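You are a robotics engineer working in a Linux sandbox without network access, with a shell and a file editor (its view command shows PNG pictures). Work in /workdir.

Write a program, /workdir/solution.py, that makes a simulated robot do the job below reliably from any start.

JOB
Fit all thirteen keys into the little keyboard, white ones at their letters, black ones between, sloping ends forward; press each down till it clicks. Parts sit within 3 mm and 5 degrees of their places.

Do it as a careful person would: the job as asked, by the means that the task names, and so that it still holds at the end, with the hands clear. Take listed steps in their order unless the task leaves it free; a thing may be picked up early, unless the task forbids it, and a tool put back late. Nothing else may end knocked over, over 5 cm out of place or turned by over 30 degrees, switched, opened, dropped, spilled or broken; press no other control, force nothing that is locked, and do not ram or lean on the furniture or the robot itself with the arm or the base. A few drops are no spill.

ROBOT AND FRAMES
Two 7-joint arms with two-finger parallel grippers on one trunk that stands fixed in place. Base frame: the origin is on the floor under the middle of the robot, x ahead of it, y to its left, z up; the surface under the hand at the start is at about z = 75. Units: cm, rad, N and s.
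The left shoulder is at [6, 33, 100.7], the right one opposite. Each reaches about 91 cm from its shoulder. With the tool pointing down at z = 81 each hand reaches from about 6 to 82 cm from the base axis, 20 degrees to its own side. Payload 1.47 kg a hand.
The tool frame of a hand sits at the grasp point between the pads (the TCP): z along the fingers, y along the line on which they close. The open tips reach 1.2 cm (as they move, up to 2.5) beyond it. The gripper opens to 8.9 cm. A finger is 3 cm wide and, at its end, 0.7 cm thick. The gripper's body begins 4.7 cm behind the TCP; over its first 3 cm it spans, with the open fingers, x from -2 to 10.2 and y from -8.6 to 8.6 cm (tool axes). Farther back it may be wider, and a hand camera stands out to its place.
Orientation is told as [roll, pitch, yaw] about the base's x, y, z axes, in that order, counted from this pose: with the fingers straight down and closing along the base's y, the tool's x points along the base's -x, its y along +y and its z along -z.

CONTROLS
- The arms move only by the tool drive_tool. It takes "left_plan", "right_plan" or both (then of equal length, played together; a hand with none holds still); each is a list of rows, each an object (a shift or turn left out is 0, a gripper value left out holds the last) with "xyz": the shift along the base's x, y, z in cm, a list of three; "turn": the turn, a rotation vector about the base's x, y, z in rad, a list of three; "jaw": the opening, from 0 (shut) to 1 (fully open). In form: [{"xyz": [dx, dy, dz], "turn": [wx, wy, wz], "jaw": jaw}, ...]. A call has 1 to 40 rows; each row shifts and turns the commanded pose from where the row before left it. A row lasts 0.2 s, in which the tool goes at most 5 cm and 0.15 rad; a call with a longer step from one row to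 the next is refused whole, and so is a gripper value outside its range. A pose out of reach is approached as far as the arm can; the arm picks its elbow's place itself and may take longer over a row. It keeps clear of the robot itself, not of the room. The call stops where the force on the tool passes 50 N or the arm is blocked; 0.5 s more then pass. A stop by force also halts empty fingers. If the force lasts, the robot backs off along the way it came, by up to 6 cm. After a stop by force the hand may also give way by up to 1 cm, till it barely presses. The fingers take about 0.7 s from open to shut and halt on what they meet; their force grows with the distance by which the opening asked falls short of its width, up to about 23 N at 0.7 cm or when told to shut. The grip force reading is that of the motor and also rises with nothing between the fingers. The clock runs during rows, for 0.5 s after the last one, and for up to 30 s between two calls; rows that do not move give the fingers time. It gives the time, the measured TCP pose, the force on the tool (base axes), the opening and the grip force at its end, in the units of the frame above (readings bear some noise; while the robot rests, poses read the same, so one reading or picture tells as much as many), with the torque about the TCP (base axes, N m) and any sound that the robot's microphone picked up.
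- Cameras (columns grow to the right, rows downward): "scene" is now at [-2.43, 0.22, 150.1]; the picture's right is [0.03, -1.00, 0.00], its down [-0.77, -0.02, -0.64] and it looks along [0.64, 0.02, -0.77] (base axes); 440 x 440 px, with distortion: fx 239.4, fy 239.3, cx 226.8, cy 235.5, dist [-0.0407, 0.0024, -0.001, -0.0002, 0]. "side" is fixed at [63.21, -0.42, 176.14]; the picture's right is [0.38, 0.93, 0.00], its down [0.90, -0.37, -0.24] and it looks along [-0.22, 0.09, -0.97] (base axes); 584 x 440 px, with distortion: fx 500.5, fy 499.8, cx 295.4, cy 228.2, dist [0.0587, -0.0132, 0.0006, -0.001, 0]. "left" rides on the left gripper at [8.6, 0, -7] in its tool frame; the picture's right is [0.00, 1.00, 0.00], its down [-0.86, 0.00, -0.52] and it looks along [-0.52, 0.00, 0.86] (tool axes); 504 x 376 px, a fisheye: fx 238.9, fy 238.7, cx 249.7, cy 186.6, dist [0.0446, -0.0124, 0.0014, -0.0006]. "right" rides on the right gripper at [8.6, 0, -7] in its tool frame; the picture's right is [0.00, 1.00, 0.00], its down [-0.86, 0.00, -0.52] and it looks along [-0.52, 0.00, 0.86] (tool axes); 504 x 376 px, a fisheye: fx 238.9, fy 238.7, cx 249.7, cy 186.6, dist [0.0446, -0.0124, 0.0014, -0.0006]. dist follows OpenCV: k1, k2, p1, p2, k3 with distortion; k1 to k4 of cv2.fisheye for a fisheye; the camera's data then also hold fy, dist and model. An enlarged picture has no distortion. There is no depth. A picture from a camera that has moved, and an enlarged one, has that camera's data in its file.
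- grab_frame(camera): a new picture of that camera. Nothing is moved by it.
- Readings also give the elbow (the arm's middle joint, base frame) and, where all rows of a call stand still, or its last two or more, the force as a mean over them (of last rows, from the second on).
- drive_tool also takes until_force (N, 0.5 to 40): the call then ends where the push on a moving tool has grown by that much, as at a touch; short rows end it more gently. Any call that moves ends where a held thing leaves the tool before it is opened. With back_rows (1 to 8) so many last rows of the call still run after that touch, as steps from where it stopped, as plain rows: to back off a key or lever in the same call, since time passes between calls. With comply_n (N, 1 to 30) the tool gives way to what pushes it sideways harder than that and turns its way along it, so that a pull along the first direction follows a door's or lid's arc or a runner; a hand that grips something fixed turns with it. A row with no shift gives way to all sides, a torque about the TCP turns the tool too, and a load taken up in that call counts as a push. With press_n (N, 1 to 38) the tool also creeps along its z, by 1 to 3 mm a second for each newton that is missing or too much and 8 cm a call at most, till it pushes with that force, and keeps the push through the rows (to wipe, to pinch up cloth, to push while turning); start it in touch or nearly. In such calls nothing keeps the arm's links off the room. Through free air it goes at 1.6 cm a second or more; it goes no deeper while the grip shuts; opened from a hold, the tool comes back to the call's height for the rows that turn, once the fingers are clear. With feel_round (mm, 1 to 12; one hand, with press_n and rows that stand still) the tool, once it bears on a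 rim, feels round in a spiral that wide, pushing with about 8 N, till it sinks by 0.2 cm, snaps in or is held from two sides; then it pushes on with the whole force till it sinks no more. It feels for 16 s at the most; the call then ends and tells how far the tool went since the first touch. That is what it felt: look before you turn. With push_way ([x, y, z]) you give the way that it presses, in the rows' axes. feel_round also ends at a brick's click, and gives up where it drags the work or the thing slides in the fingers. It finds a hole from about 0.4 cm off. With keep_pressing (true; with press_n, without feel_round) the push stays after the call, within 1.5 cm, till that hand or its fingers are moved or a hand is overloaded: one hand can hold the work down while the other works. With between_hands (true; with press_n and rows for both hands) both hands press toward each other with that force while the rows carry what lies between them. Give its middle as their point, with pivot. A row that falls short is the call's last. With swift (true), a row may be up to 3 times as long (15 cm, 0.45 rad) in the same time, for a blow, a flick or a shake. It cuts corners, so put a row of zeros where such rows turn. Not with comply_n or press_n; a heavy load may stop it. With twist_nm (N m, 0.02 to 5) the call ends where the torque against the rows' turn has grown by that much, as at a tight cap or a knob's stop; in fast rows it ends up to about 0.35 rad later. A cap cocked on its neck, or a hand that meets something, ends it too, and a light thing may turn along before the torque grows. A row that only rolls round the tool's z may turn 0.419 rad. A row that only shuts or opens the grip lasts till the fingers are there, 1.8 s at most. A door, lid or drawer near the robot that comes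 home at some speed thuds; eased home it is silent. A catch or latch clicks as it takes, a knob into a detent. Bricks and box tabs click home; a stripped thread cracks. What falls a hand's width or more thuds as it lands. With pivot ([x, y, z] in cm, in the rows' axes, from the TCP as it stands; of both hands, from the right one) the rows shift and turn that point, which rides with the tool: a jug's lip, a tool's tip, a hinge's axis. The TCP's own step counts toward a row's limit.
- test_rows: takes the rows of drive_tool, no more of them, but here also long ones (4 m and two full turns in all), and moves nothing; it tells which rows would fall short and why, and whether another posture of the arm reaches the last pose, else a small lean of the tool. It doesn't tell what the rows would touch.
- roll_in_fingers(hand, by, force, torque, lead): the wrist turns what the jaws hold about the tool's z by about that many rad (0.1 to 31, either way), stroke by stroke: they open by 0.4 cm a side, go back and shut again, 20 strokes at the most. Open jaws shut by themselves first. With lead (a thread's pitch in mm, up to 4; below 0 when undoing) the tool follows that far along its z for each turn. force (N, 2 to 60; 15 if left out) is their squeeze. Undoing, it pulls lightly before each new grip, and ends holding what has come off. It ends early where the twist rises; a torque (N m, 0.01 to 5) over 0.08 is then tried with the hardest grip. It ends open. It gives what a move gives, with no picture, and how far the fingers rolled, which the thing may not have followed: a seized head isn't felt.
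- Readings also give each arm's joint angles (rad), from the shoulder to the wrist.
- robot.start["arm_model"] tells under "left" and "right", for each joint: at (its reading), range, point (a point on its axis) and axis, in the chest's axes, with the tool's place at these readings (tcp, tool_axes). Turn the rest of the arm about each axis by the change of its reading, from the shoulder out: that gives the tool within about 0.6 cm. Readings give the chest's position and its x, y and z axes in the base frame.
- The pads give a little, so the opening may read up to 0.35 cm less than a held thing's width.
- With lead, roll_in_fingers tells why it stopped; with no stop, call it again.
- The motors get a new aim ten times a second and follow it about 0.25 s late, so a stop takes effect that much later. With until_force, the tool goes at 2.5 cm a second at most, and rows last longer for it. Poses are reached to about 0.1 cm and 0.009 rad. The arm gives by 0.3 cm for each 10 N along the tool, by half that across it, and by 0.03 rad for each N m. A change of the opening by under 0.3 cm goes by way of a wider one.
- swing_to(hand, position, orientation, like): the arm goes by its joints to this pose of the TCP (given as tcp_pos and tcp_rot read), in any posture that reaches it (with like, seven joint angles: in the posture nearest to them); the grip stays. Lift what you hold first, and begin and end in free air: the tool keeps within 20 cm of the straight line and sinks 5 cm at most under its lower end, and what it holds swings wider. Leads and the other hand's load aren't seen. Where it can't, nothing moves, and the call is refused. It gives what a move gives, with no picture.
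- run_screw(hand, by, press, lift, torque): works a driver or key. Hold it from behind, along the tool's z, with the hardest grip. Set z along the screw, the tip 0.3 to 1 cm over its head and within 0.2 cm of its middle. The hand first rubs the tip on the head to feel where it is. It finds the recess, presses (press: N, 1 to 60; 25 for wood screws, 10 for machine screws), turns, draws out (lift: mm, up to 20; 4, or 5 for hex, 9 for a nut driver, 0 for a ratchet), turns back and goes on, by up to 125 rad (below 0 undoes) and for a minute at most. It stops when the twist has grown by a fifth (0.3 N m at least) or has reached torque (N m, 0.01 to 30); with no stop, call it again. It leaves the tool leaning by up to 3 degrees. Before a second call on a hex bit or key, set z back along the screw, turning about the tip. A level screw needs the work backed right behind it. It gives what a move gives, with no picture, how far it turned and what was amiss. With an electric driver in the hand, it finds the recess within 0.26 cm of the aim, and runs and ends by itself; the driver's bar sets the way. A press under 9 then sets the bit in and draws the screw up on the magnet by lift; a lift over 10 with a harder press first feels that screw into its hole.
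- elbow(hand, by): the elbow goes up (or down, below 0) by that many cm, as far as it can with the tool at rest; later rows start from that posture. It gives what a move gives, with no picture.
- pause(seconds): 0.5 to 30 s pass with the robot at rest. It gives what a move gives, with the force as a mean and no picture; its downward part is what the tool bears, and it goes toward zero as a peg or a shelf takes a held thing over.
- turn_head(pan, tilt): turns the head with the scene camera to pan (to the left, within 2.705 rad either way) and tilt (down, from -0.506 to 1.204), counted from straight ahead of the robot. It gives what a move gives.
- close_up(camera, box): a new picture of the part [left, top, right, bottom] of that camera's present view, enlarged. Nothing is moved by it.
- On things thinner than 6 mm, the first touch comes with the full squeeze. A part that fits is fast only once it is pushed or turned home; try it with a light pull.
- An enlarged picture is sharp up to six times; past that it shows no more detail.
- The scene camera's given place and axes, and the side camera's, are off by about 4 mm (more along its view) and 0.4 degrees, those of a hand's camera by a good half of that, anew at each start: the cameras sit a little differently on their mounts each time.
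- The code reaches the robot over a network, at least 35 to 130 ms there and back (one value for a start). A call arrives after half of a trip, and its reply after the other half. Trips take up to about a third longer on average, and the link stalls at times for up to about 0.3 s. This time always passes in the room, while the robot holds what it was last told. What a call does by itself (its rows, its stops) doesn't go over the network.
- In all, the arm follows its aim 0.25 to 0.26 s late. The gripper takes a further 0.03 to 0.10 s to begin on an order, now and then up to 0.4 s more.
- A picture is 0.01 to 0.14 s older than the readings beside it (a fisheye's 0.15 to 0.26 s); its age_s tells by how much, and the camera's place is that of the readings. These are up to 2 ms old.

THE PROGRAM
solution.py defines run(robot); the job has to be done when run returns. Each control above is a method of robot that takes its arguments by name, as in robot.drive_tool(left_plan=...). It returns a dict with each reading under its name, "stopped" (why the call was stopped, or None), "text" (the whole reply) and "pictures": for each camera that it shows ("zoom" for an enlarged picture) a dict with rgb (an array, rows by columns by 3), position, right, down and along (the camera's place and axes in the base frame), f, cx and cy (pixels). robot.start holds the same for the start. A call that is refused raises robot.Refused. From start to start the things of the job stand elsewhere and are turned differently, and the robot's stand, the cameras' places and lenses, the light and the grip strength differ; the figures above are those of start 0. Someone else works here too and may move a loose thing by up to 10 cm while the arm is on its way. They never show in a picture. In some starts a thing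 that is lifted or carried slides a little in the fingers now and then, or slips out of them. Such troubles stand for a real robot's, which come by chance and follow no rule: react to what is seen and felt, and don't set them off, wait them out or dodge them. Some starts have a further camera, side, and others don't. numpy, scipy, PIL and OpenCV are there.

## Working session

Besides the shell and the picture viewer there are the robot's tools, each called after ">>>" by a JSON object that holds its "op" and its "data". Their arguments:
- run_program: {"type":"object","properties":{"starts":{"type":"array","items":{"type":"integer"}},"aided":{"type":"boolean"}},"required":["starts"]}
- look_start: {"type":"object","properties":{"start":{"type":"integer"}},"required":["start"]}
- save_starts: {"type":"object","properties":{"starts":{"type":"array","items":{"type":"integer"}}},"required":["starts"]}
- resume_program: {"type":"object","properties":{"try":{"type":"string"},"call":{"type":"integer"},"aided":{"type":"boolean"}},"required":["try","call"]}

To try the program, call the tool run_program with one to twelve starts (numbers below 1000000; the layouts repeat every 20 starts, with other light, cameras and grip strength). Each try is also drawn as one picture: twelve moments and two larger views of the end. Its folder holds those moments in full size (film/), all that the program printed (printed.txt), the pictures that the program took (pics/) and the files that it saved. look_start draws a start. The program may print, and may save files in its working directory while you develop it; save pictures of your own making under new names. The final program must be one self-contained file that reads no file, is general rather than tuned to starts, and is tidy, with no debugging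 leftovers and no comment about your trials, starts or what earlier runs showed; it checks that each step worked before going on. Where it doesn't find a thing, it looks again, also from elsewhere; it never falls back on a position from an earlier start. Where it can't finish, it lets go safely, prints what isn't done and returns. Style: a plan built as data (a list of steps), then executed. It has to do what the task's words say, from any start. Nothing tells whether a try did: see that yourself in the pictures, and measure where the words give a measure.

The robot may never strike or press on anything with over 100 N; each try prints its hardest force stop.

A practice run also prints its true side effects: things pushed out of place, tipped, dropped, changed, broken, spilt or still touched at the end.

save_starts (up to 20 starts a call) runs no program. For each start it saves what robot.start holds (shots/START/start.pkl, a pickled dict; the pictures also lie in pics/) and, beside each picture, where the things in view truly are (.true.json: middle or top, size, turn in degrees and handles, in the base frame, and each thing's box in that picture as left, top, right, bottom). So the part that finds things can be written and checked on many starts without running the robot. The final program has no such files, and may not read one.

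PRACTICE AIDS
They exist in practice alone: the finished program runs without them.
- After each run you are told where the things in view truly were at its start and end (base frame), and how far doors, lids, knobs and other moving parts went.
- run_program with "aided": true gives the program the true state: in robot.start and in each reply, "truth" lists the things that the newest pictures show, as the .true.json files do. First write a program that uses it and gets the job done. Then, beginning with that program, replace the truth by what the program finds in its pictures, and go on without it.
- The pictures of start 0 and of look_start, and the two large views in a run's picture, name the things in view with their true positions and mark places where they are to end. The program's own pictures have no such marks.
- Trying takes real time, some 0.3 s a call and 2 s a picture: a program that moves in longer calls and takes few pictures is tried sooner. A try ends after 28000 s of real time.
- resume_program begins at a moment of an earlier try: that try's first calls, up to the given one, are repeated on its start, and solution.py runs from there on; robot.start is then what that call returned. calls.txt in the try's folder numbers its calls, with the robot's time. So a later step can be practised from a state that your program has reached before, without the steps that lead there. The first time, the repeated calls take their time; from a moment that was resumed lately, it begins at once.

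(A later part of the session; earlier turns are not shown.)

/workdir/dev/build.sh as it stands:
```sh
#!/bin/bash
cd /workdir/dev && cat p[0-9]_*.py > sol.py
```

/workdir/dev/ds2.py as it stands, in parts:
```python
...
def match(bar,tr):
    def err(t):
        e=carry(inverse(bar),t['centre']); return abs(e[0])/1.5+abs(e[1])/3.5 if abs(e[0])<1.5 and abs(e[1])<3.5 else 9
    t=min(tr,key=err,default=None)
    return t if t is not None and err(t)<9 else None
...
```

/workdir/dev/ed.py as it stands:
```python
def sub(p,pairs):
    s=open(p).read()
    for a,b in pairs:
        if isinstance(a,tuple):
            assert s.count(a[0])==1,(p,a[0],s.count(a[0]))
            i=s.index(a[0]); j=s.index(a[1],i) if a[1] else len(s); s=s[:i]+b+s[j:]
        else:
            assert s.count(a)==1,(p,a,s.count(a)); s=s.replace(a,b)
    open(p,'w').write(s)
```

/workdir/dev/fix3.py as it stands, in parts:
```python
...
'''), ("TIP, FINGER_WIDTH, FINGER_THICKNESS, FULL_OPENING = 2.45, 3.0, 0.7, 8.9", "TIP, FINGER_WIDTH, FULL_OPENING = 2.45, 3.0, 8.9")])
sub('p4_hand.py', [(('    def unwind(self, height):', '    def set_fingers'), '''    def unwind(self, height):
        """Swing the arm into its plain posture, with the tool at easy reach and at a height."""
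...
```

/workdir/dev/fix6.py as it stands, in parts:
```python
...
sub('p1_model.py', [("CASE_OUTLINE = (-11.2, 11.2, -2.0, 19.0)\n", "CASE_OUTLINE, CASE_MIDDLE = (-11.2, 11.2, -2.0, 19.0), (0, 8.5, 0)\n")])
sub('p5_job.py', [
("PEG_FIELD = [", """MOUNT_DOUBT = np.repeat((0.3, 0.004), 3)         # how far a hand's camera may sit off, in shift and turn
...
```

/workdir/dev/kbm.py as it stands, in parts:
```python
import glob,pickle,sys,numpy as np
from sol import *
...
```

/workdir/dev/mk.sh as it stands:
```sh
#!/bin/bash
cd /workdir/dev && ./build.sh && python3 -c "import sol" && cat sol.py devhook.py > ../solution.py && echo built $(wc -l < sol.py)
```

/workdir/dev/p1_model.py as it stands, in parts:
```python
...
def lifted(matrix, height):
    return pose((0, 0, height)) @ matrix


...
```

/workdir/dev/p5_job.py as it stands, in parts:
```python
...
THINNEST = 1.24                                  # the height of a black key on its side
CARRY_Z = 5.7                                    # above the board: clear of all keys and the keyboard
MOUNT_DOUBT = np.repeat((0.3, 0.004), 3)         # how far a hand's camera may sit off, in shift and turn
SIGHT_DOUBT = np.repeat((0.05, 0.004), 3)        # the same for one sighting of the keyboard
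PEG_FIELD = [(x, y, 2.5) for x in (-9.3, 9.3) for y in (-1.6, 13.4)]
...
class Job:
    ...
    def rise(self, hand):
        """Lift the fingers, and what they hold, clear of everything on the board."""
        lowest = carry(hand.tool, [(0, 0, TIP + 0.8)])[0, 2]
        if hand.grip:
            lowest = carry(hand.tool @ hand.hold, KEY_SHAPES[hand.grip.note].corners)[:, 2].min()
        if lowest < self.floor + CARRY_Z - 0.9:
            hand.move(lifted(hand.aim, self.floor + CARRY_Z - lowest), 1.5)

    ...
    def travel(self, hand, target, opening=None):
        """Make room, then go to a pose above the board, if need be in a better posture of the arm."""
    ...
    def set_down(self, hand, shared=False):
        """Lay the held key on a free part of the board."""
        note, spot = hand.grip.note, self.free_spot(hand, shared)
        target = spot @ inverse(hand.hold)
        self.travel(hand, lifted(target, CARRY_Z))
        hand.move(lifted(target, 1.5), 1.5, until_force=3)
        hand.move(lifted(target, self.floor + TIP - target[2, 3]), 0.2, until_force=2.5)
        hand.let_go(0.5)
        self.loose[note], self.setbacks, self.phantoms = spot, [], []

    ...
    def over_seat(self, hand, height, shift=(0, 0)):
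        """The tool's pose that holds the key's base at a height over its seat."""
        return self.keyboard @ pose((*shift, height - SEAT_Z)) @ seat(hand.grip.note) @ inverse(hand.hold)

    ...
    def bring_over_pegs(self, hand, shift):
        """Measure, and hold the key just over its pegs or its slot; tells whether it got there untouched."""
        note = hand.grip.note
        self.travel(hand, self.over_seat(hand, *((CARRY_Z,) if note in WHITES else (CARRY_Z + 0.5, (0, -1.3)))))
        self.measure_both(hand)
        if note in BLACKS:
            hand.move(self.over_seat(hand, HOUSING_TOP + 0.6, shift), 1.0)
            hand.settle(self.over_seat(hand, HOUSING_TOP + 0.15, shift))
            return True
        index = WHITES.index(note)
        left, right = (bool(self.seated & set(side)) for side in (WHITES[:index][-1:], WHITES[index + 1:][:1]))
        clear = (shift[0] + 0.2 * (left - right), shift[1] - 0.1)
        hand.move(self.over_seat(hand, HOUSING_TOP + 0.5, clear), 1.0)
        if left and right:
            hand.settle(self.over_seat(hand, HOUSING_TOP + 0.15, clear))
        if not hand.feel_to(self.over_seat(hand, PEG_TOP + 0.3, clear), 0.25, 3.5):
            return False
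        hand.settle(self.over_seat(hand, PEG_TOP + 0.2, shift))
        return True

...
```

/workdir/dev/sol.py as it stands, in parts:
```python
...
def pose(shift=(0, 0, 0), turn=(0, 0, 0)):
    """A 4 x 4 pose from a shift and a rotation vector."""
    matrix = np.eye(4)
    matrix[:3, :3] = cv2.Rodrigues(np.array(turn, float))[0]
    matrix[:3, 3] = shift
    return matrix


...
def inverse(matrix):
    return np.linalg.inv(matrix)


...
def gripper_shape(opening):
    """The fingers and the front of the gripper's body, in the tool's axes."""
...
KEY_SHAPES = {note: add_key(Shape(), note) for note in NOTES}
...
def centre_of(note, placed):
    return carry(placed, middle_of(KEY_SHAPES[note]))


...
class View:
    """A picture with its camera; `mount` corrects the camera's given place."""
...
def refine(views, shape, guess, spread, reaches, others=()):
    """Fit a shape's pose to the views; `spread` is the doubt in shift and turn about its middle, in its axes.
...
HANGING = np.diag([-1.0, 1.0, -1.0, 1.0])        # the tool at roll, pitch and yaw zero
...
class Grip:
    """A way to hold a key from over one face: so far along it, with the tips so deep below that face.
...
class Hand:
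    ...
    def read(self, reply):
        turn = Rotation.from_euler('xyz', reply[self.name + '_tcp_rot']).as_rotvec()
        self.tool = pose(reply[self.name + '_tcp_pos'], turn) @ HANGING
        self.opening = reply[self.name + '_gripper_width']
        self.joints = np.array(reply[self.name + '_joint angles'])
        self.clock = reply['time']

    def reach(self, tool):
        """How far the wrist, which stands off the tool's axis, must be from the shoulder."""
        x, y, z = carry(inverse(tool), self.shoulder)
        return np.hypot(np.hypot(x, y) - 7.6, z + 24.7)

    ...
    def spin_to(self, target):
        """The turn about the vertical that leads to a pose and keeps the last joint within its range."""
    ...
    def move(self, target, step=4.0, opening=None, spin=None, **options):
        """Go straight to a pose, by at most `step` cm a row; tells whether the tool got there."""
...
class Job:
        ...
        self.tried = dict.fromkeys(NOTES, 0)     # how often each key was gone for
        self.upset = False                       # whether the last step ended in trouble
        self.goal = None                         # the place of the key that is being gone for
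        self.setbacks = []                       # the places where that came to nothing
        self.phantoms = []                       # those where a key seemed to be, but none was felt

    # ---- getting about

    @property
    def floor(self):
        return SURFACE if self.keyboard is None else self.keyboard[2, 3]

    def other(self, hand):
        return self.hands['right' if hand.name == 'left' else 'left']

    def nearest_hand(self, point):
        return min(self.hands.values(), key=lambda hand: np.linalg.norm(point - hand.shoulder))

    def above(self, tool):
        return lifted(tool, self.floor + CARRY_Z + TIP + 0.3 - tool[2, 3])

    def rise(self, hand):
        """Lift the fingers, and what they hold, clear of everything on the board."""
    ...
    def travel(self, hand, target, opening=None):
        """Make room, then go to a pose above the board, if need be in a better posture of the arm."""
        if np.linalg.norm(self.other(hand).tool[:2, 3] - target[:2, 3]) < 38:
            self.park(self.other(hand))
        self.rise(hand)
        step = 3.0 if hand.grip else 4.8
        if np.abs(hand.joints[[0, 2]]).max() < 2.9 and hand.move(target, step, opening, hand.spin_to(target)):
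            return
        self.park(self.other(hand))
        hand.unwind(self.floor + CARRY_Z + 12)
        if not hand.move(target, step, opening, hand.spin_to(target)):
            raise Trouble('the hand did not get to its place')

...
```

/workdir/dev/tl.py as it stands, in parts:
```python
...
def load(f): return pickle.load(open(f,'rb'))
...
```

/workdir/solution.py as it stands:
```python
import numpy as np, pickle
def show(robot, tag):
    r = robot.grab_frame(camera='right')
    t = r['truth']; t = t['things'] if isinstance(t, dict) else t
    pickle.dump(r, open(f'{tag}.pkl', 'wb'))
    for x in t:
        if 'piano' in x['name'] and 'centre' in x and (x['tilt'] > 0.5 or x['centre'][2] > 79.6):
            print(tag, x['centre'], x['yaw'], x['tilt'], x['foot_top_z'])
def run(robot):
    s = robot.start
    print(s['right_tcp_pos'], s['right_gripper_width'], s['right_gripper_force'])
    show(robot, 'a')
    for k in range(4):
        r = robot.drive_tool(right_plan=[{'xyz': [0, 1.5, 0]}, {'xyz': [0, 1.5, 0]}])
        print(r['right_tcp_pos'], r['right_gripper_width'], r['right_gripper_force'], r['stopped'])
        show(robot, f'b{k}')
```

```bash
cd /workdir/dev && python3 - <<'EOF'
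from ed import sub
sub('p5_job.py', [
("""CARRY_Z = 5.7                                    # above the board: clear of all keys and the keyboard
""", """CARRY_Z = 5.7                                    # above the board: clear of all keys and the keyboard
SAG = 1.4                                        # more room under a carried key, which may tip in the fingers
"""),
("""KEY_SHAPES[hand.grip.note].corners)[:, 2].min()
        if lowest""", """KEY_SHAPES[hand.grip.note].corners)[:, 2].min() - SAG
        if lowest"""),
("""        self.travel(hand, lifted(target, CARRY_Z))
""", """        self.travel(hand, lifted(target, CARRY_Z + SAG))
"""),
("""        self.travel(hand, self.over_seat(hand, *((CARRY_Z,) if note in WHITES else (CARRY_Z + 0.5, (0, -1.3)))))
""", """        stance = self.over_seat(hand, CARRY_Z) if note in WHITES else self.over_seat(hand, CARRY_Z + 0.5, (0, -1.3))
        if np.linalg.norm((stance - hand.tool)[:2, 3]) > 2.5:
            self.travel(hand, lifted(stance, SAG))
        hand.move(lifted(hand.aim, max(stance[2, 3] - hand.aim[2, 3], 0)), 1.5)
        hand.move(stance, 1.0)
"""),
])
EOF
sed -n '/def bring_over_pegs/,/def insert/p' p5_job.py
```

```text
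    def bring_over_pegs(self, hand, shift):
        """Measure, and hold the key just over its pegs or its slot; tells whether it got there untouched."""
        note = hand.grip.note
        stance = self.over_seat(hand, CARRY_Z) if note in WHITES else self.over_seat(hand, CARRY_Z + 0.5, (0, -1.3))
        if np.linalg.norm((stance - hand.tool)[:2, 3]) > 2.5:
            self.travel(hand, lifted(stance, SAG))
        hand.move(lifted(hand.aim, max(stance[2, 3] - hand.aim[2, 3], 0)), 1.5)
        hand.move(stance, 1.0)
        self.measure_both(hand)
        if note in BLACKS:
            hand.move(self.over_seat(hand, HOUSING_TOP + 0.6, shift), 1.0)
            hand.settle(self.over_seat(hand, HOUSING_TOP + 0.15, shift))
            return True
        index = WHITES.index(note)
        left, right = (bool(self.seated & set(side)) for side in (WHITES[:index][-1:], WHITES[index + 1:][:1]))
        clear = (shift[0] + 0.2 * (left - right), shift[1] - 0.1)
        hand.move(self.over_seat(hand, HOUSING_TOP + 0.5, clear), 1.0)
        if left and right:
            hand.settle(self.over_seat(hand, HOUSING_TOP + 0.15, clear))
        if not hand.feel_to(self.over_seat(hand, PEG_TOP + 0.3, clear), 0.25, 3.5):
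            return False
        hand.settle(self.over_seat(hand, PEG_TOP + 0.2, shift))
        return True

    def insert(self, hand):
```

```bash
cd /workdir/dev && python3 - <<'EOF'
from ed import sub
sub('p5_job.py', [
("""        if np.linalg.norm((stance - hand.tool)[:2, 3]) > 2.5:
            self.travel(hand, lifted(stance, SAG))
        hand.move(lifted(hand.aim, max(stance[2, 3] - hand.aim[2, 3], 0)), 1.5)
        hand.move(stance, 1.0)
""", """        self.travel(hand, lifted(stance, SAG))
        hand.move(stance, 0.7)
"""),
])
EOF
./mk.sh
```

```text
built 1543
```

>>> {"op": "run_program", "data": {"starts": [143,85,81,61]}}

```text
start 143: the program ran to its end; ended at 689 s after 408 calls; force stops 0; side effects: none; picture: runs/023_start143/film.png
truly, at the start (base frame, cm): little keyboard middle [54.8, -2.0, 77.8], turned -90.0 degrees; long piano key middle [48.6, -29.0, 76.7], turned -86.0 degrees; long piano key middle [48.6, 19.5, 76.7], turned -93.0 degrees; long piano key middle [48.6, -18.0, 76.7], turned -88.0 degrees; long piano key middle [51.8, 32.5, 76.7], turned -64.0 degrees; long piano key middle [48.6, -34.5, 76.7], turned -92.0 degrees; long piano key middle [48.6, 14.0, 76.7], turned -92.0 degrees; long piano key middle [48.6, 25.0, 76.7], turned -89.0 degrees; long piano key middle [48.6, -23.5, 76.7], turned -93.0 degrees; short piano key middle [63.5, 25.0, 77.2], turned -85.0 degrees; short piano key middle [63.5, -19.5, 77.2], turned -94.0 degrees; short piano key middle [63.5, 15.5, 77.2], turned -96.0 degrees; short piano key middle [63.5, -24.5, 77.2], turned -87.0 degrees; short piano key middle [63.5, -29.5, 77.2], turned -92.0 degrees; work board middle [54.3, -2.0, 75.4], turned -90.0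 degrees
truly, at the end (base frame, cm): little keyboard middle [54.8, -2.0, 77.8], turned -90.0 degrees; long piano key middle [53.3, 6.2, 78.8], turned -90.0 degrees; long piano key middle [53.3, 3.9, 78.8], turned -90.0 degrees; long piano key middle [53.3, 1.5, 78.8], turned -90.0 degrees; long piano key middle [53.3, -0.8, 78.8], turned -90.0 degrees; long piano key middle [53.3, -3.2, 78.8], turned -90.0 degrees; long piano key middle [53.3, -5.5, 78.8], turned -90.0 degrees; long piano key middle [53.3, -7.9, 78.8], turned -90.0 degrees; long piano key middle [53.3, -10.2, 78.8], turned -90.0 degrees; short piano key middle [55.8, 5.3, 79.4], turned -90.0 degrees; short piano key middle [55.8, -1.7, 79.4], turned -90.0 degrees; short piano key middle [55.8, 2.5, 79.4], turned -90.0 degrees; short piano key middle [55.8, -4.4, 79.4], turned -90.0 degrees; short piano key middle [55.8, -7.1, 79.4], turned -90.0 degrees; highest b key middle [70.7, 58.7, 81.0], turned to -0.0 degrees (shut 0.0, open 3.0); top c key middle [71.5, 56.6, 81.0], turned to -0.0 degrees (shut 0.0, open 3.0)
truly, parts that move: highest b key turns from 0 (shut) to 3 (open) degrees: -0 at the start, -0 to -0 on the way, -0 at the end; top c key turns from 0 (shut) to 3 (open) degrees: -0 at the start, -0 to -0 on the way, -0 at the end
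fit_next: the key slipped out of the fingers
fit_next: the key slipped out of the fingers
fit_next: the key slipped out of the fingers
All thirteen keys are in and have clicked.
robot time 688.5 calls 404 pics 111 real 1187 cpu 50

start 85: the program ran to its end; ended at 571 s after 312 calls; force stops 0; side effects: none; picture: runs/023_start85/film.png
truly, at the start (base frame, cm): little keyboard middle [60.9, 3.5, 77.8], turned 175.0 degrees; long piano key middle [53.6, -24.0, 76.7], turned -86.0 degrees; long piano key middle [53.6, 24.5, 76.7], turned -93.0 degrees; long piano key middle [53.6, -13.0, 76.7], turned -88.0 degrees; long piano key middle [53.6, 35.5, 76.7], turned -87.0 degrees; long piano key middle [53.6, -29.5, 76.7], turned -92.0 degrees; long piano key middle [53.6, 19.0, 76.7], turned -92.0 degrees; long piano key middle [53.6, 30.0, 76.7], turned -89.0 degrees; long piano key middle [53.6, -18.5, 76.7], turned -93.0 degrees; short piano key middle [68.5, 30.0, 77.2], turned -85.0 degrees; short piano key middle [68.5, -14.5, 77.2], turned -94.0 degrees; short piano key middle [68.5, 20.5, 77.2], turned -96.0 degrees; short piano key middle [68.5, -19.5, 77.2], turned -87.0 degrees; short piano key middle [68.5, -24.5, 77.2], turned -92.0 degrees; work board middle [59.3, 3.0, 75.4], turned -90.0 degrees
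truly, at the end (base frame, cm): little keyboard middle [60.9, 3.5, 77.8], turned 175.0 degrees; long piano key middle [69.2, 4.3, 78.8], turned 176.0 degrees; long piano key middle [66.9, 4.5, 78.8], turned 175.0 degrees; long piano key middle [64.5, 4.7, 78.8], turned 175.0 degrees; long piano key middle [62.2, 4.9, 78.8], turned 175.0 degrees; long piano key middle [59.9, 5.1, 78.8], turned 175.0 degrees; long piano key middle [57.5, 5.3, 78.8], turned 175.0 degrees; long piano key middle [55.2, 5.4, 78.8], turned 175.0 degrees; long piano key middle [52.8, 5.6, 78.8], turned 175.0 degrees; short piano key middle [55.8, 2.9, 79.4], turned 175.0 degrees; short piano key middle [61.2, 2.5, 79.4], turned 175.0 degrees; short piano key middle [58.5, 2.7, 79.4], turned 176.0 degrees; short piano key middle [65.3, 2.2, 79.4], turned 176.0 degrees; short piano key middle [68.1, 2.0, 79.4], turned 176.0 degrees
truly, parts that move: top c key turns from 0 (shut) to 3 (open) degrees: -0 at the start, -0 to -0 on the way, -0 at the end
All thirteen keys are in and have clicked.
robot time 570.5 calls 312 pics 71 real 973 cpu 39

start 81: the program ran to its end; ended at 578 s after 355 calls; force stops 0; side effects: none; picture: runs/023_start81/film.png
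truly, at the start (base frame, cm): little keyboard middle [49.8, 3.0, 77.8], turned -90.0 degrees; long piano key middle [43.6, -24.0, 76.7], turned -86.0 degrees; long piano key middle [44.3, 26.3, 76.7], turned 90.0 degrees; long piano key middle [43.6, -13.0, 76.7], turned -88.0 degrees; long piano key middle [43.6, 35.5, 76.7], turned -87.0 degrees; long piano key middle [43.6, -29.5, 76.7], turned -92.0 degrees; long piano key middle [43.6, 19.0, 76.7], turned -92.0 degrees; long piano key middle [43.6, 30.0, 76.7], turned -89.0 degrees; long piano key middle [43.6, -18.5, 76.7], turned -93.0 degrees; short piano key middle [58.5, 30.0, 77.2], turned -85.0 degrees; short piano key middle [58.5, -14.5, 77.2], turned -94.0 degrees; short piano key middle [58.5, 20.5, 77.2], turned -96.0 degrees; short piano key middle [58.5, -19.5, 77.2], turned -87.0 degrees; short piano key middle [58.5, -24.5, 77.2], turned -92.0 degrees; work board middle [49.3, 3.0, 75.4], turned -90.0 degrees
truly, at the end (base frame, cm): little keyboard middle [49.8, 3.0, 77.8], turned -90.0 degrees; long piano key middle [48.3, 11.2, 78.8], turned -90.0 degrees; long piano key middle [48.3, 8.9, 78.8], turned -90.0 degrees; long piano key middle [48.3, 6.5, 78.8], turned -90.0 degrees; long piano key middle [48.3, 4.2, 78.8], turned -90.0 degrees; long piano key middle [48.3, 1.8, 78.8], turned -90.0 degrees; long piano key middle [48.3, -0.5, 78.8], turned -90.0 degrees; long piano key middle [48.3, -2.9, 78.8], turned -90.0 degrees; long piano key middle [48.3, -5.2, 78.8], turned -90.0 degrees; short piano key middle [50.8, 10.3, 79.4], turned -90.0 degrees; short piano key middle [50.8, 3.3, 79.4], turned -90.0 degrees; short piano key middle [50.8, 7.5, 79.4], turned -90.0 degrees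; short piano key middle [50.8, 0.6, 79.4], turned -90.0 degrees; short piano key middle [50.8, -2.1, 79.4], turned -90.0 degrees; top c key middle [66.5, 61.6, 81.0], turned to -0.0 degrees (shut 0.0, open 3.0); highest b key middle [65.7, 63.7, 81.0], turned to -0.0 degrees (shut 0.0, open 3.0)
truly, parts that move: top c key turns from 0 (shut) to 3 (open) degrees: -0 at the start, -0 to -0 on the way, -0 at the end; highest b key turns from 0 (shut) to 3 (open) degrees: -0 at the start, -0 to -0 on the way, -0 at the end
fit_next: the fingers did not close on the key
fit_next: the key slipped out of the fingers
All thirteen keys are in and have clicked.
robot time 577.6 calls 355 pics 98 real 1006 cpu 49

start 61: the program ran to its end; ended at 611 s after 360 calls; force stops 0; side effects: none; picture: runs/023_start61/film.png
truly, at the start (base frame, cm): little keyboard middle [49.8, 3.0, 77.8], turned -90.0 degrees; long piano key middle [43.6, -24.0, 76.7], turned -86.0 degrees; long piano key middle [44.3, 26.3, 76.7], turned 90.0 degrees; long piano key middle [43.6, -13.0, 76.7], turned -88.0 degrees; long piano key middle [43.6, 35.5, 76.7], turned -87.0 degrees; long piano key middle [43.6, -29.5, 76.7], turned -92.0 degrees; long piano key middle [43.6, 19.0, 76.7], turned -92.0 degrees; long piano key middle [43.6, 30.0, 76.7], turned -89.0 degrees; long piano key middle [43.6, -18.5, 76.7], turned -93.0 degrees; short piano key middle [58.5, 30.0, 77.2], turned -85.0 degrees; short piano key middle [58.5, -14.5, 77.2], turned -94.0 degrees; short piano key middle [58.5, 20.5, 77.2], turned -96.0 degrees; short piano key middle [58.5, -19.5, 77.2], turned -87.0 degrees; short piano key middle [58.5, -24.5, 77.2], turned -92.0 degrees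; work board middle [49.3, 3.0, 75.4], turned -90.0 degrees
truly, at the end (base frame, cm): little keyboard middle [49.8, 3.0, 77.8], turned -90.0 degrees; long piano key middle [48.3, 11.2, 78.8], turned -90.0 degrees; long piano key middle [48.3, 8.9, 78.8], turned -90.0 degrees; long piano key middle [48.3, 6.5, 78.8], turned -90.0 degrees; long piano key middle [48.3, 4.2, 78.8], turned -90.0 degrees; long piano key middle [48.3, 1.8, 78.8], turned -90.0 degrees; long piano key middle [48.3, -0.5, 78.8], turned -90.0 degrees; long piano key middle [48.3, -2.9, 78.8], turned -90.0 degrees; long piano key middle [48.3, -5.2, 78.8], turned -90.0 degrees; short piano key middle [50.8, 10.3, 79.4], turned -90.0 degrees; short piano key middle [50.8, 3.3, 79.4], turned -90.0 degrees; short piano key middle [50.8, 7.5, 79.4], turned -90.0 degrees; short piano key middle [50.8, 0.6, 79.4], turned -90.0 degrees; short piano key middle [50.8, -2.0, 79.4], turned -90.0 degrees; top c key middle [66.5, 61.6, 81.0], turned to -0.0 degrees (shut 0.0, open 3.0); highest b key middle [65.7, 63.7, 81.0], turned to -0.0 degrees (shut 0.0, open 3.0)
truly, parts that move: top c key turns from 0 (shut) to 3 (open) degrees: -0 at the start, -0 to -0 on the way, -0 at the end; highest b key turns from 0 (shut) to 3 (open) degrees: -0 at the start, -0 to -0 on the way, -0 at the end
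fit_next: the key slipped out of the fingers
All thirteen keys are in and have clicked.
robot time 610.9 calls 360 pics 81 real 1050 cpu 39
```

```bash
cd /workdir/runs && for r in 023_start143 023_start81 023_start61; do echo == $r; grep -B7 "left the tool" $r/log.txt | grep -v "  pic " | cut -c1-215; done; echo; grep -h "measure_both.* key" 023_start85/log.txt | head -3
```

```text
== 023_start143
[188 309.6]   l move<travel<inspect 9 [52.83, 33.51, 84.26] [0.0, -0.004, 0.454] F [-0.1, -0.3, 0.0] T [-0.03, -0.01, -0.01] w 3.39 q [ 0.   0.2 -0.  -2.7]
[189 309.6]   ident inspect<fe [  51.86   32.51 -111.48] [('F', 0.83, 0)] [array([  51.84,   32.56, -111.48])]
[190 311.4]   l move<pick<fetch 4 [52.73, 33.5, 81.89] [0.0, -0.004, 0.454] F [0.7, -0.1, 0.3] T [-0.02, -0.02, 0.01] w 2.42 q [ 0.   0.2 -0.  -2.7]
[191 313.6]   l move<feel_to<pick 8 [52.85, 33.57, 79.52] [0.0, -0.004, 0.454] F [-0.3, 0.2, -0.5] T [0.0, 0.02, -0.03] w 2.42 q [ 0.   0.3 -0.  -2.7]
[192 314.8]   l set_fingers<close_on<pick 2 [52.87, 33.57, 79.56] [0.004, 0.004, 0.454] F [-0.4, -0.7, -0.1] T [-0.04, 0.02, 0.02] w 1.25 q [ 0.   0.3 -0.  -2.7]
[193 317.0]   l move<rise<travel 8 [52.84, 33.63, 86.68] [0.004, 0.004, 0.454] F [-0.6, -0.5, 0.0] T [-0.03, 0.02, -0.03] w 1.2 q [-0.   0.1 -0.  -2.7]
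[194 320.0]   l move<travel<bring_over_pegs 15 [54.06, 5.15, 86.68] [-0.007, 0.007, 0.079] F [-0.1, -1.6, 1.0] T [0.08, -0.08, -0.02] w 0.01 q [ 0.3  0.4  0.2 -2.5] stopped in row 12 (left hand): the held thing left
--
[332 560.2]   ident inspect<fe [  63.54  -29.56 -161.08] [('A#', 0.76, 0)] [array([  63.58,  -29.61, -160.08])]
[333 562.1]   r move<pick<fetch 4 [63.53, -29.47, 81.91] [-0.016, -0.002, -0.036] F [-0.7, -1.5, 0.5] T [-0.03, 0.02, -0.01] w 2.4 q [-3.  -0.5  3.  -3.1]
[334 564.0]   r move<feel_to<pick 8 [63.51, -29.35, 81.23] [-0.016, -0.002, -0.036] F [0.1, -0.1, -0.3] T [-0.03, 0.02, -0.02] w 2.4 q [-3.  -0.5  3.  -3.1] right hand out of reach, approached as far as the arm can:
[335 566.0]   r move<feel_to<pick 6 [63.53, -29.47, 79.48] [-0.016, -0.002, -0.045] F [0.4, -0.1, 0.9] T [0.01, -0.01, -0.03] w 2.4 q [-3.  -0.6  3.  -3.1]
[336 567.6]   r set_fingers<close_on<pick 2 [63.53, -29.48, 79.49] [-0.016, -0.002, -0.045] F [0.0, 0.2, 0.0] T [0.03, 0.01, 0.01] w 1.21 q [-3.  -0.6  3.  -3.1]
[337 569.9]   r move<rise<travel 8 [63.58, -29.54, 86.51] [-0.009, 0.005, -0.045] F [0.0, 0.4, -0.1] T [-0.01, 0.0, 0.0] w 1.21 q [-3.  -0.5  3.  -3.1]
[338 571.9]   r move<unwind<travel 3 [63.58, -29.7, 93.41] [-0.009, 0.005, -0.045] F [0.1, -0.2, 0.2] T [-0.01, -0.03, 0.02] w 1.21 q [-3.  -0.4  3.1 -3.1]
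[339 575.0]   r move<unwind<travel 9 [52.97, -30.36, 93.55] [0.009, -0.003, -0.735] F [-1.1, 0.6, 0.2] T [-0.02, 0.03, 0.02] w 0.0 q [-2.6 -0.   2.6 -2.4] heard: thud stopped in row 9 (right hand): the held thing le
[339 575.0] TROUBLE the key slipped out of the fingers
[340 575.9]   r move<travel<view_of 22 [52.98, -30.35, 93.56] [0.009, -0.003, -0.735] F [0.3, 0.2, -0.5] T [-0.01, 0.03, 0.0] w 0.0 q [-2.6 -0.   2.6 -2.4] stopped in row 1 (right hand): the held thing left the tool
--
[358 606.6]   r move<travel<inspect 10 [53.58, -29.99, 84.34] [0.0, -0.002, -0.733] F [0.3, 0.2, -0.1] T [-0.02, 0.01, 0.04] w 3.38 q [-0.3  0.2  0.4 -2.3]
[359 606.6]   ident inspect<fe [  53.58  -29.99 -230.38] [('A#', 0.73, 0)] [array([  53.58,  -29.99, -229.38])]
[360 608.3]   r move<pick<fetch 4 [53.61, -29.96, 81.86] [0.0, -0.002, -0.724] F [1.3, 0.3, -0.5] T [-0.01, -0.02, 0.0] w 2.4 q [-0.3  0.3  0.4 -2.2]
[361 610.5]   r move<feel_to<pick 8 [53.58, -29.99, 79.37] [0.0, 0.0, -0.724] F [-0.3, 0.1, -0.3] T [0.0, 0.05, -0.02] w 2.4 q [-0.3  0.3  0.4 -2.2]
[362 611.8]   r set_fingers<close_on<pick 2 [53.58, -29.99, 79.37] [-0.002, -0.002, -0.724] F [-1.0, 0.1, 0.1] T [-0.02, -0.02, 0.0] w 1.23 q [-0.3  0.3  0.4 -2.2]
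[363 616.4]   l move<park<travel 20 [33.02, 45.04, 97.77] [0.0, -0.002, 1.014] F [-0.7, 0.8, 0.4] T [0.0, 0.02, -0.03] w 0.01 q [-0.7 -0.6  0.2 -2.7]
[364 618.7]   r move<rise<travel 8 [53.63, -29.96, 86.53] [0.0, -0.002, -0.724] F [0.1, -0.2, 0.1] T [-0.02, 0.0, -0.02] w 0.0 q [-0.3  0.2  0.4 -2.3] stopped in row 8 (right hand): the held thing left the tool; the
== 023_start81
[213 353.3]   r move<park<travel 14 [33.0, -45.11, 97.81] [0.006, -0.002, -1.019] F [0.6, 0.8, -0.4] T [0.02, 0.02, -0.01] w 0.0 q [ 0.2 -0.7 -0.5 -2.2]
[214 355.9]   l move<travel<inspect 10 [44.87, 36.09, 84.21] [0.002, 0.002, 0.065] F [-0.5, 0.1, 0.1] T [-0.01, 0.03, 0.02] w 3.4 q [ 0.9 -0.1 -1.  -3.1]
[215 355.9]   ident inspect<fe [  43.67   35.57 -151.08] [('F', 0.81, 0)] [array([  43.66,   35.62, -151.08])]
[216 357.6]   l move<pick<fetch 4 [44.93, 36.15, 81.74] [0.0, -0.003, 0.054] F [-0.3, -0.1, -0.4] T [0.03, -0.01, -0.03] w 2.39 q [ 1.5 -0.1 -1.6 -3.1]
[217 359.7]   l move<feel_to<pick 7 [44.88, 36.16, 79.44] [0.0, -0.005, 0.056] F [0.4, -0.4, -0.7] T [0.01, -0.03, 0.02] w 2.39 q [ 1.7 -0.3 -1.9 -2.8]
[218 360.9]   l set_fingers<close_on<pick 2 [44.88, 36.16, 79.44] [0.0, -0.003, 0.065] F [-0.6, 0.7, 1.0] T [0.01, 0.02, 0.01] w 1.24 q [ 1.7 -0.3 -1.9 -2.8]
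[219 363.4]   l move<rise<travel 8 [44.88, 36.22, 86.64] [0.0, -0.005, 0.065] F [-0.3, 1.1, 0.3] T [-0.02, 0.01, 0.02] w 0.02 q [ 1.2 -0.4 -1.3 -2.8] stopped in row 8 (left hand): the held thing left the tool; the c
== 023_start61
[296 479.5]   ident inspect<fe [  58.48  -24.4  -161.08] [('A#', 0.76, 0)] [array([  58.48,  -24.4 , -161.08])]
[297 481.2]   r move<pick<fetch 4 [58.42, -24.41, 81.89] [-0.002, 0.0, -0.042] F [0.3, -0.4, 0.2] T [-0.02, 0.01, -0.01] w 2.4 q [ 0.5  0.4 -0.3 -3.1]
[298 483.4]   r move<feel_to<pick 8 [58.43, -24.41, 79.31] [-0.002, 0.0, -0.042] F [0.2, 0.0, -0.3] T [0.0, -0.02, -0.02] w 2.4 q [ 0.4  0.5 -0.3 -3.1]
[299 484.3]   r move<pick<fetch 2 [58.45, -24.4, 79.41] [-0.002, 0.0, -0.042] F [-0.5, 0.1, -0.5] T [0.03, 0.01, -0.01] w 2.4 q [ 0.4  0.5 -0.3 -3.1]
[300 485.6]   r set_fingers<close_on<pick 2 [58.45, -24.38, 79.41] [-0.002, 0.0, -0.04] F [0.0, 0.8, -0.5] T [0.01, 0.02, -0.03] w 1.26 q [ 0.4  0.5 -0.3 -3.1]
[301 487.7]   r move<rise<travel 8 [58.47, -24.41, 86.5] [-0.002, 0.0, -0.042] F [0.7, 0.6, 0.1] T [0.0, 0.0, 0.01] w 1.26 q [ 0.4  0.3 -0.3 -3. ]
[302 490.3]   r move<travel<bring_over_pegs 11 [49.82, -3.32, 86.96] [0.0, 0.004, 0.007] F [-0.8, 0.6, 0.6] T [-0.09, -0.07, 0.02] w 0.0 q [ 0.7  0.3 -0.1 -2.6] stopped in row 10 (right hand): the held thing left th

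[ 60 125.2]   fit measure_both<bring_over_pegs<insert key 0.77 [-0.08 -0.06 -0.    0.    0.01 -0.33]
[ 60 125.2]   fit measure_both<bring_over_pegs<insert key 0.8 [-0.    0.   -0.02 -0.35  0.08  0.01]
[ 60 125.2]   fit measure_both<bring_over_pegs<insert key 0.8 [-0.08 -0.06 -0.02 -0.35  0.03 -0.32]
```

```bash
cd /workdir/runs && grep "measure_both.* key" 023_start143/log.txt | head -9 | cut -c1-140; python3 - <<'EOF'
import glob,re
tot=0;held=0
for f in sorted(glob.glob('01[56]_start*/log.txt')+glob.glob('023*/log.txt')):
    L=[l for l in open(f) if re.match(r'\[.*?\]   [lr] ',l)]
    for i,l in enumerate(L):
        if 'unwind' in l and (i==0 or 'unwind' not in L[i-1]):
            tot+=1; w=float(re.search(r' w (\S+)',l).group(1))
            if 0.6<w<2.35:
                held+=1; h=l.split(']')[1].split()[0]
                prev=[p for p in L[:i] if p.split(']')[1].split()[0]==h][-7:]
                print(f[:13],l[:12],' | '.join(p.split(']')[1].split()[1].split('<')[-2][:6]+':'+' '.join(re.search(r'q \[(.*?)\]',p).group(1).split()[0:3:2]) for p in prev))
print(tot,held)
EOF
```

```text
[ 56 101.4]   fit measure_both<bring_over_pegs<insert key 0.83 [-0.01  0.1  -0.   -0.    0.    0.17]
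[ 56 101.4]   fit measure_both<bring_over_pegs<insert key 0.85 [-0.    0.03 -0.07 -0.32  0.03 -0.06]
[ 56 101.4]   fit measure_both<bring_over_pegs<insert key 0.83 [-0.01  0.13 -0.07 -0.33  0.01  0.1 ]
[ 76 134.1]   fit measure_both<bring_over_pegs<insert key 0.82 [ 0.16 -0.   -0.    0.    0.09  0.5 ]
[ 76 134.1]   fit measure_both<bring_over_pegs<insert key 0.86 [-0.    0.02 -0.11  0.34  0.06  0.  ]
[ 76 134.1]   fit measure_both<bring_over_pegs<insert key 0.86 [ 0.16  0.02 -0.11  0.35  0.16  0.51]
[ 95 162.3]   fit measure_both<bring_over_pegs<insert key 0.81 [ 0.09 -0.06  0.   -0.    0.1  -0.27]
[ 95 162.3]   fit measure_both<bring_over_pegs<insert key 0.84 [-0.    0.01 -0.05  0.13  0.04 -0.01]
[ 95 162.3]   fit measure_both<bring_over_pegs<insert key 0.84 [ 0.09 -0.05 -0.05  0.13  0.12 -0.26]
015_start100/ [626 867.0]  park:-2.7 2.4 | travel:-2.5 2.5 | travel:-2.9 2.9 | pick:-2.9 3. | feel_t:-3. 3. | close_:-3. 3. | rise:-2.9 3.
015_start105/ [154 301.6]  close_:2.4 -2. | rise:2.4 -1.9 | travel:3.1 -1.6 | bring_:3.1 -1.6 | feel_t:3.1 -1.6 | feel_t:3.1 -1.6 | rise:3.1 -1.5
016_start119/ [111 213.9]  park:0.9 -0.9 | travel:2. -1.6 | pick:2. -1.7 | feel_t:2.1 -1.7 | close_:2.1 -1.7 | rise:2. -1.6 | travel:3.1 -1.6
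016_start125/ [151 309.1]  park:1. -0.9 | travel:2.3 -1.6 | pick:2.3 -1.6 | feel_t:2.3 -1.7 | close_:2.3 -1.7 | rise:2.3 -1.6 | travel:3.1 -1.6
023_start143/ [295 499.2]  park:-2.7 2.4 | travel:-2.9 3.1 | pick:-2.9 3. | feel_t:-2.9 3. | feel_t:-2.9 3. | close_:-2.9 3. | rise:-2.9 3.1
023_start143/ [338 571.9]  park:-2.6 2.4 | travel:-3. 3.1 | pick:-3. 3. | feel_t:-3. 3. | feel_t:-3. 3. | close_:-3. 3. | rise:-3. 3.
13 6
```

```bash
cd /workdir/runs && python3 - <<'EOF'
import glob,re
n=0
for f in sorted(glob.glob('01[56]_start*/log.txt')+glob.glob('023*/log.txt')):
    L=[l for l in open(f) if re.match(r'\[.*?\]   [lr] ',l)]
    for h in 'lr':
        q=[max(abs(float(x)) for x in re.search(r'q \[(.*?)\]',l).group(1).split()[0:3:2]) for l in L if l.split(']')[1].split()[0]==h]
        ep=[];cur=None
        for x in q:
            if x>=2.4: cur=max(cur or 0,x)
            elif x<2.0 and cur: ep.append(cur);cur=None
        if cur: ep.append(cur)
        if ep: print(f[:12],h,ep); n+=len(ep)
print(n)
EOF
```

```text
015_start100 l [2.4, 3.0]
015_start101 l [2.4, 2.9, 2.8, 2.5]
015_start102 r [2.7, 2.7, 2.8, 2.5, 2.4]
015_start103 l [2.5]
015_start104 r [2.9, 2.6, 2.7, 2.5]
015_start105 l [2.9, 3.1, 2.7, 2.9, 2.8, 2.8]
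015_start105 r [3.1]
015_start107 l [2.8]
015_start108 l [2.8, 2.6, 2.5]
015_start109 l [2.8, 2.6, 2.4]
015_start110 r [2.8, 3.0]
015_start111 l [2.8]
015_start111 r [2.6, 3.0, 3.0]
016_start113 r [2.7, 2.8, 2.8, 2.4]
016_start114 r [2.5, 2.5, 2.6]
016_start115 r [2.8]
016_start116 r [2.7, 3.1, 2.7, 2.6, 2.5]
016_start117 l [2.8, 2.7, 2.4]
016_start118 l [2.8, 2.6, 2.5]
016_start119 l [2.9, 3.1]
016_start119 r [3.1]
016_start123 r [3.1, 2.8, 2.8, 2.6]
016_start125 l [2.7, 2.9, 3.0, 2.7, 2.9, 2.8, 2.8]
016_start125 r [3.1, 3.1]
016_start130 r [2.9, 3.0]
023_start143 r [3.1]
023_start61/ l [2.8, 2.6, 2.5]
023_start81/ l [2.4]
023_start85/ l [2.9, 3.1, 2.7, 2.9, 2.8, 2.8]
84
```

```bash
cd /workdir/dev && python3 - <<'EOF'
from ed import sub
sub('p4_hand.py', [
("""    def reach(self, tool):
""", """    @property
    def wound_up(self):
        \"\"\"Whether the first or the third joint is near the end of its range.\"\"\"
        return np.abs(self.joints[[0, 2]]).max() > 2.9

    def reach(self, tool):
""")])
sub('p5_job.py', [
("""        if np.abs(hand.joints[[0, 2]]).max() < 2.9 and hand.move(target, step, opening, hand.spin_to(target)):
            return
""", """        if not hand.wound_up and hand.move(target, step, opening, hand.spin_to(target)) \\
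                and (hand.grip or not hand.wound_up):
            return
""")])
EOF
./build.sh; cat > tilt.py <<'EOF'
import pickle,numpy as np
from sol import *
np.set_printoptions(precision=2,suppress=True,linewidth=200)
def p6(T): return np.r_[T[:3,3],100*Rotation.from_matrix(T[:3,:3]).as_rotvec()]
for f in ('b1','b2','b3','c'):
    r=pickle.load(open(f'../runs/020_start143/{f}.pkl','rb'))
    tool=pose(r['right_tcp_pos'],Rotation.from_euler('xyz',r['right_tcp_rot']).as_rotvec())@HANGING
    v=View(r['pictures']['right'],np.eye(4),[(gripper_shape(1.3),tool)])
    g=Grip('E',0,8.3,1.15); shape=KEY_SHAPES['E']; g0=tool@inverse(g.tool); key=g0
    gripped,s0=refine([v],shape,g0,(0.05,0.4,0,0,0.005,0.008),(0.5,0.25,0.12))
    spread=(0.05,0.4,0.2,0.04,0.005,0.008)
    starts=[(gripped,(0.08,0.08)),(key,(0.5,0.25,0.12,0.08))]+[(g0@pose((0,8.3,1.2-0.3),(t,0,0))@pose((0,-8.3,-1.2)),(0.5,0.25,0.12,0.08)) for t in (0.15,0.3)]
    for st,re in starts:
        k,s=refine([v],shape,st,spread,re); print(f,round(s,2),p6(inverse(g0)@k),centre_of('E',k))
EOF
python3 tilt.py
```

```text
Traceback (most recent call last):
  File "/workdir/dev/tilt.py", line 7, in <module>
    tool=pose(r['right_tcp_pos'],Rotation.from_euler('xyz',r['right_tcp_rot']).as_rotvec())@HANGING
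              ~^^^^^^^^^^^^^^^^^
KeyError: 'right_tcp_pos'
```

```bash
cd /workdir/dev && python3 - <<'EOF'
s=open('tilt.py').read()
s=s.replace("""    tool=pose(r['right_tcp_pos'],Rotation.from_euler('xyz',r['right_tcp_rot']).as_rotvec())@HANGING
""","""    st=pickle.load(open(sorted(glob.glob('../runs/023_start143/v*.pkl'))[0],'rb'))
    cam=np.eye(4); cam[:3,3]=(8.6,0,-7)
    for ff in sorted(glob.glob('../runs/023_start143/v*.pkl'))[20:]:
        st=pickle.load(open(ff,'rb'))
        if st['hand']=='right' and 'grab' not in st['where'] and st['pic'].get('model')=='fisheye': break
    cam=inverse(st['tool'])@View(st['pic']).given
    tool=View(r['pictures']['right']).given@inverse(cam)
""").replace("import pickle,","import glob,pickle,").replace("np.eye(4),[(gr","st['mount'],[(gr")
open('tilt.py','w').write(s)
EOF
python3 tilt.py
```

```text
b1 0.89 [ 0.13  0.01 -0.03  0.19  0.15  0.21] [ 48.58 -18.15  79.52]
b1 0.89 [ 0.13  0.01 -0.04  0.22  0.14  0.24] [ 48.58 -18.15  79.51]
b1 0.89 [ 0.13  0.02 -0.06  0.35  0.15  0.23] [ 48.58 -18.15  79.5 ]
b1 0.69 [ 0.14  0.08  0.07 -3.91  0.09  0.64] [ 48.68 -18.13  79.33]
b2 0.47 [ 0.05  0.01  0.25 -2.99  0.18 -0.31] [ 48.66 -18.18  81.03]
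b2 0.94 [ 0.17  0.36 -2.15 18.9   0.03  0.73] [ 48.68 -18.23  80.14]
b2 0.94 [ 0.16  0.37 -2.2  19.27  0.02  0.7 ] [ 48.68 -18.22  80.12]
b2 0.89 [ 0.16  0.46 -2.31 23.92  0.03  0.43] [ 48.67 -18.24  80.31]
b3 0.47 [ 0.05  0.01  0.24 -2.89  0.16 -0.35] [ 48.58 -18.11  82.46]
b3 0.94 [ 0.17  0.35 -2.15 18.62  0.04  0.7 ] [ 48.61 -18.16  81.56]
b3 0.94 [ 0.16  0.36 -2.19 18.99  0.02  0.67] [ 48.62 -18.16  81.54]
b3 0.9 [ 0.15  0.51 -2.37 26.28  0.05  0.25] [ 48.59 -18.17  81.85]
c 0.44 [ 0.04  0.01  0.26 -3.22  0.17 -0.42] [ 48.6  -18.11  82.45]
c 0.94 [ 0.16  0.35 -2.15 18.64  0.04  0.65] [ 48.62 -18.16  81.55]
c 0.94 [ 0.16  0.36 -2.2  19.03  0.03  0.62] [ 48.63 -18.16  81.53]
c 0.88 [ 0.15  0.5  -2.35 25.62  0.05  0.24] [ 48.61 -18.17  81.81]
```

```bash
cd /workdir/dev && for f in p[0-9]_*.py; do awk -v f=$f 'length>120{print f":"NR": "$0}' $f; done
```

```text
p3_spot.py:43:     patches, _ = ndimage.label(ndimage.binary_opening(shown & (light < 0.6) & (np.hypot(*hues) < 0.25), np.ones((3, 3))))
p3_spot.py:79:     value[~shown | dark & (brightness < 1.5) | light & (brightness > 0.8)] = np.log((view.ground[0] + 12) / (view.ground[2] + 12))
p3_spot.py:107:     cv2.fillConvexPoly(inside, cv2.convexHull(view.project(carry(placed, KEY_SHAPES[note].corners)).astype(np.int32)), 1)
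p3_spot.py:128:         for spans, step in (((1.5, 0, 0, 0, 0, 0.24), 0.1), ((0, 3.5, 0, 0, 0, 0), 0.05), ((0.15, 0.15, 0, 0, 0, 0.02), 0.05)):
p4_hand.py:24:     return pose((0, along, height + FINGER_WIDTH / 2 * abs(np.sin(pitch))), (pitch, 0, 0)) @ pose((0, 0, TIP)) @ ALONG_KEY
p5_job.py:190:         return [(clearness, lifted(bar, -height)) for clearness, bar in spot_bars(view, lifted(pose(centre), height), 28, known)
p5_job.py:233:             merits = np.array([[self.merit(note, *fits[note]) if note in fits else 0 for note in notes] for fits in found])
p5_job.py:303:             return near > MAX_REACH, far > MAX_REACH, max(near, far * (far <= MAX_REACH), EASY_REACH) + 4 * abs(pitch), near
p5_job.py:379:         backward = (stance @ inverse(end_grips(note, lying, False)[0].tool) @ end_grips(note, face, False)[0].tool)[2, 2] > 0
p5_job.py:418:                 path = [way @ pose((aside, along - length / 2, 0)) @ level(0, 0, 0, np.pi / 2) @ fingertips(0, top - self.floor)
p5_job.py:426:             stroke = index not in tried and max(strokes(ways[index], distance), key=lambda stroke: stroke[0], default=None)
p5_job.py:447:         tips = min((bar @ level(0, 0, 0, yaw) @ fingertips(0, 8.5) for yaw in (0, np.pi)), key=lambda tips: abs(hand.spin_to(tips)))
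p5_job.py:469:                 hand.hold = inverse(hand.tool) @ lifted(hand.tool @ inverse(hand.grip.tool), self.floor + 2.0 + TIP - hand.tool[2, 3])
p5_job.py:490:                         and room_below(gripper_shape(0), bar @ fingertips(0, top - self.floor), self.scenery(), -np.inf) < 0.5)
p5_job.py:495:         bars = [bar for view, centre in self.views for bar in self.bars_in(view, centre, 3, self.scenery(), 2 + 2 * thorough)]
p5_job.py:505:                 near = [lifted(seen, -3) for _, seen in spot_bars(self.overview(point, 22), pose(point), 12, self.scenery())
p5_job.py:517:                    for bar in itertools.chain(self.stray_bars(thorough), fallen * thorough) if self.setbacks_at(bar) < 3)
p5_job.py:567:             spread, starts = (0.05, 0.4, 0.2, 0.04, 0.005, 0.008), [(gripped, (0.08, 0.08)), (key, (0.5, 0.25, 0.12, 0.08))]
p5_job.py:580:         return carry(inverse(self.keyboard) @ hand.tool @ hand.hold, middle_of(KEY_SHAPES[hand.grip.note]) * (1, 1, 0))[2]
p5_job.py:692:         (Job.locate_board,), (Job.take_stock,), *[(Job.fit_next, WHITES)] * len(WHITES), *[(Job.fit_next, BLACKS)] * len(BLACKS)]
```

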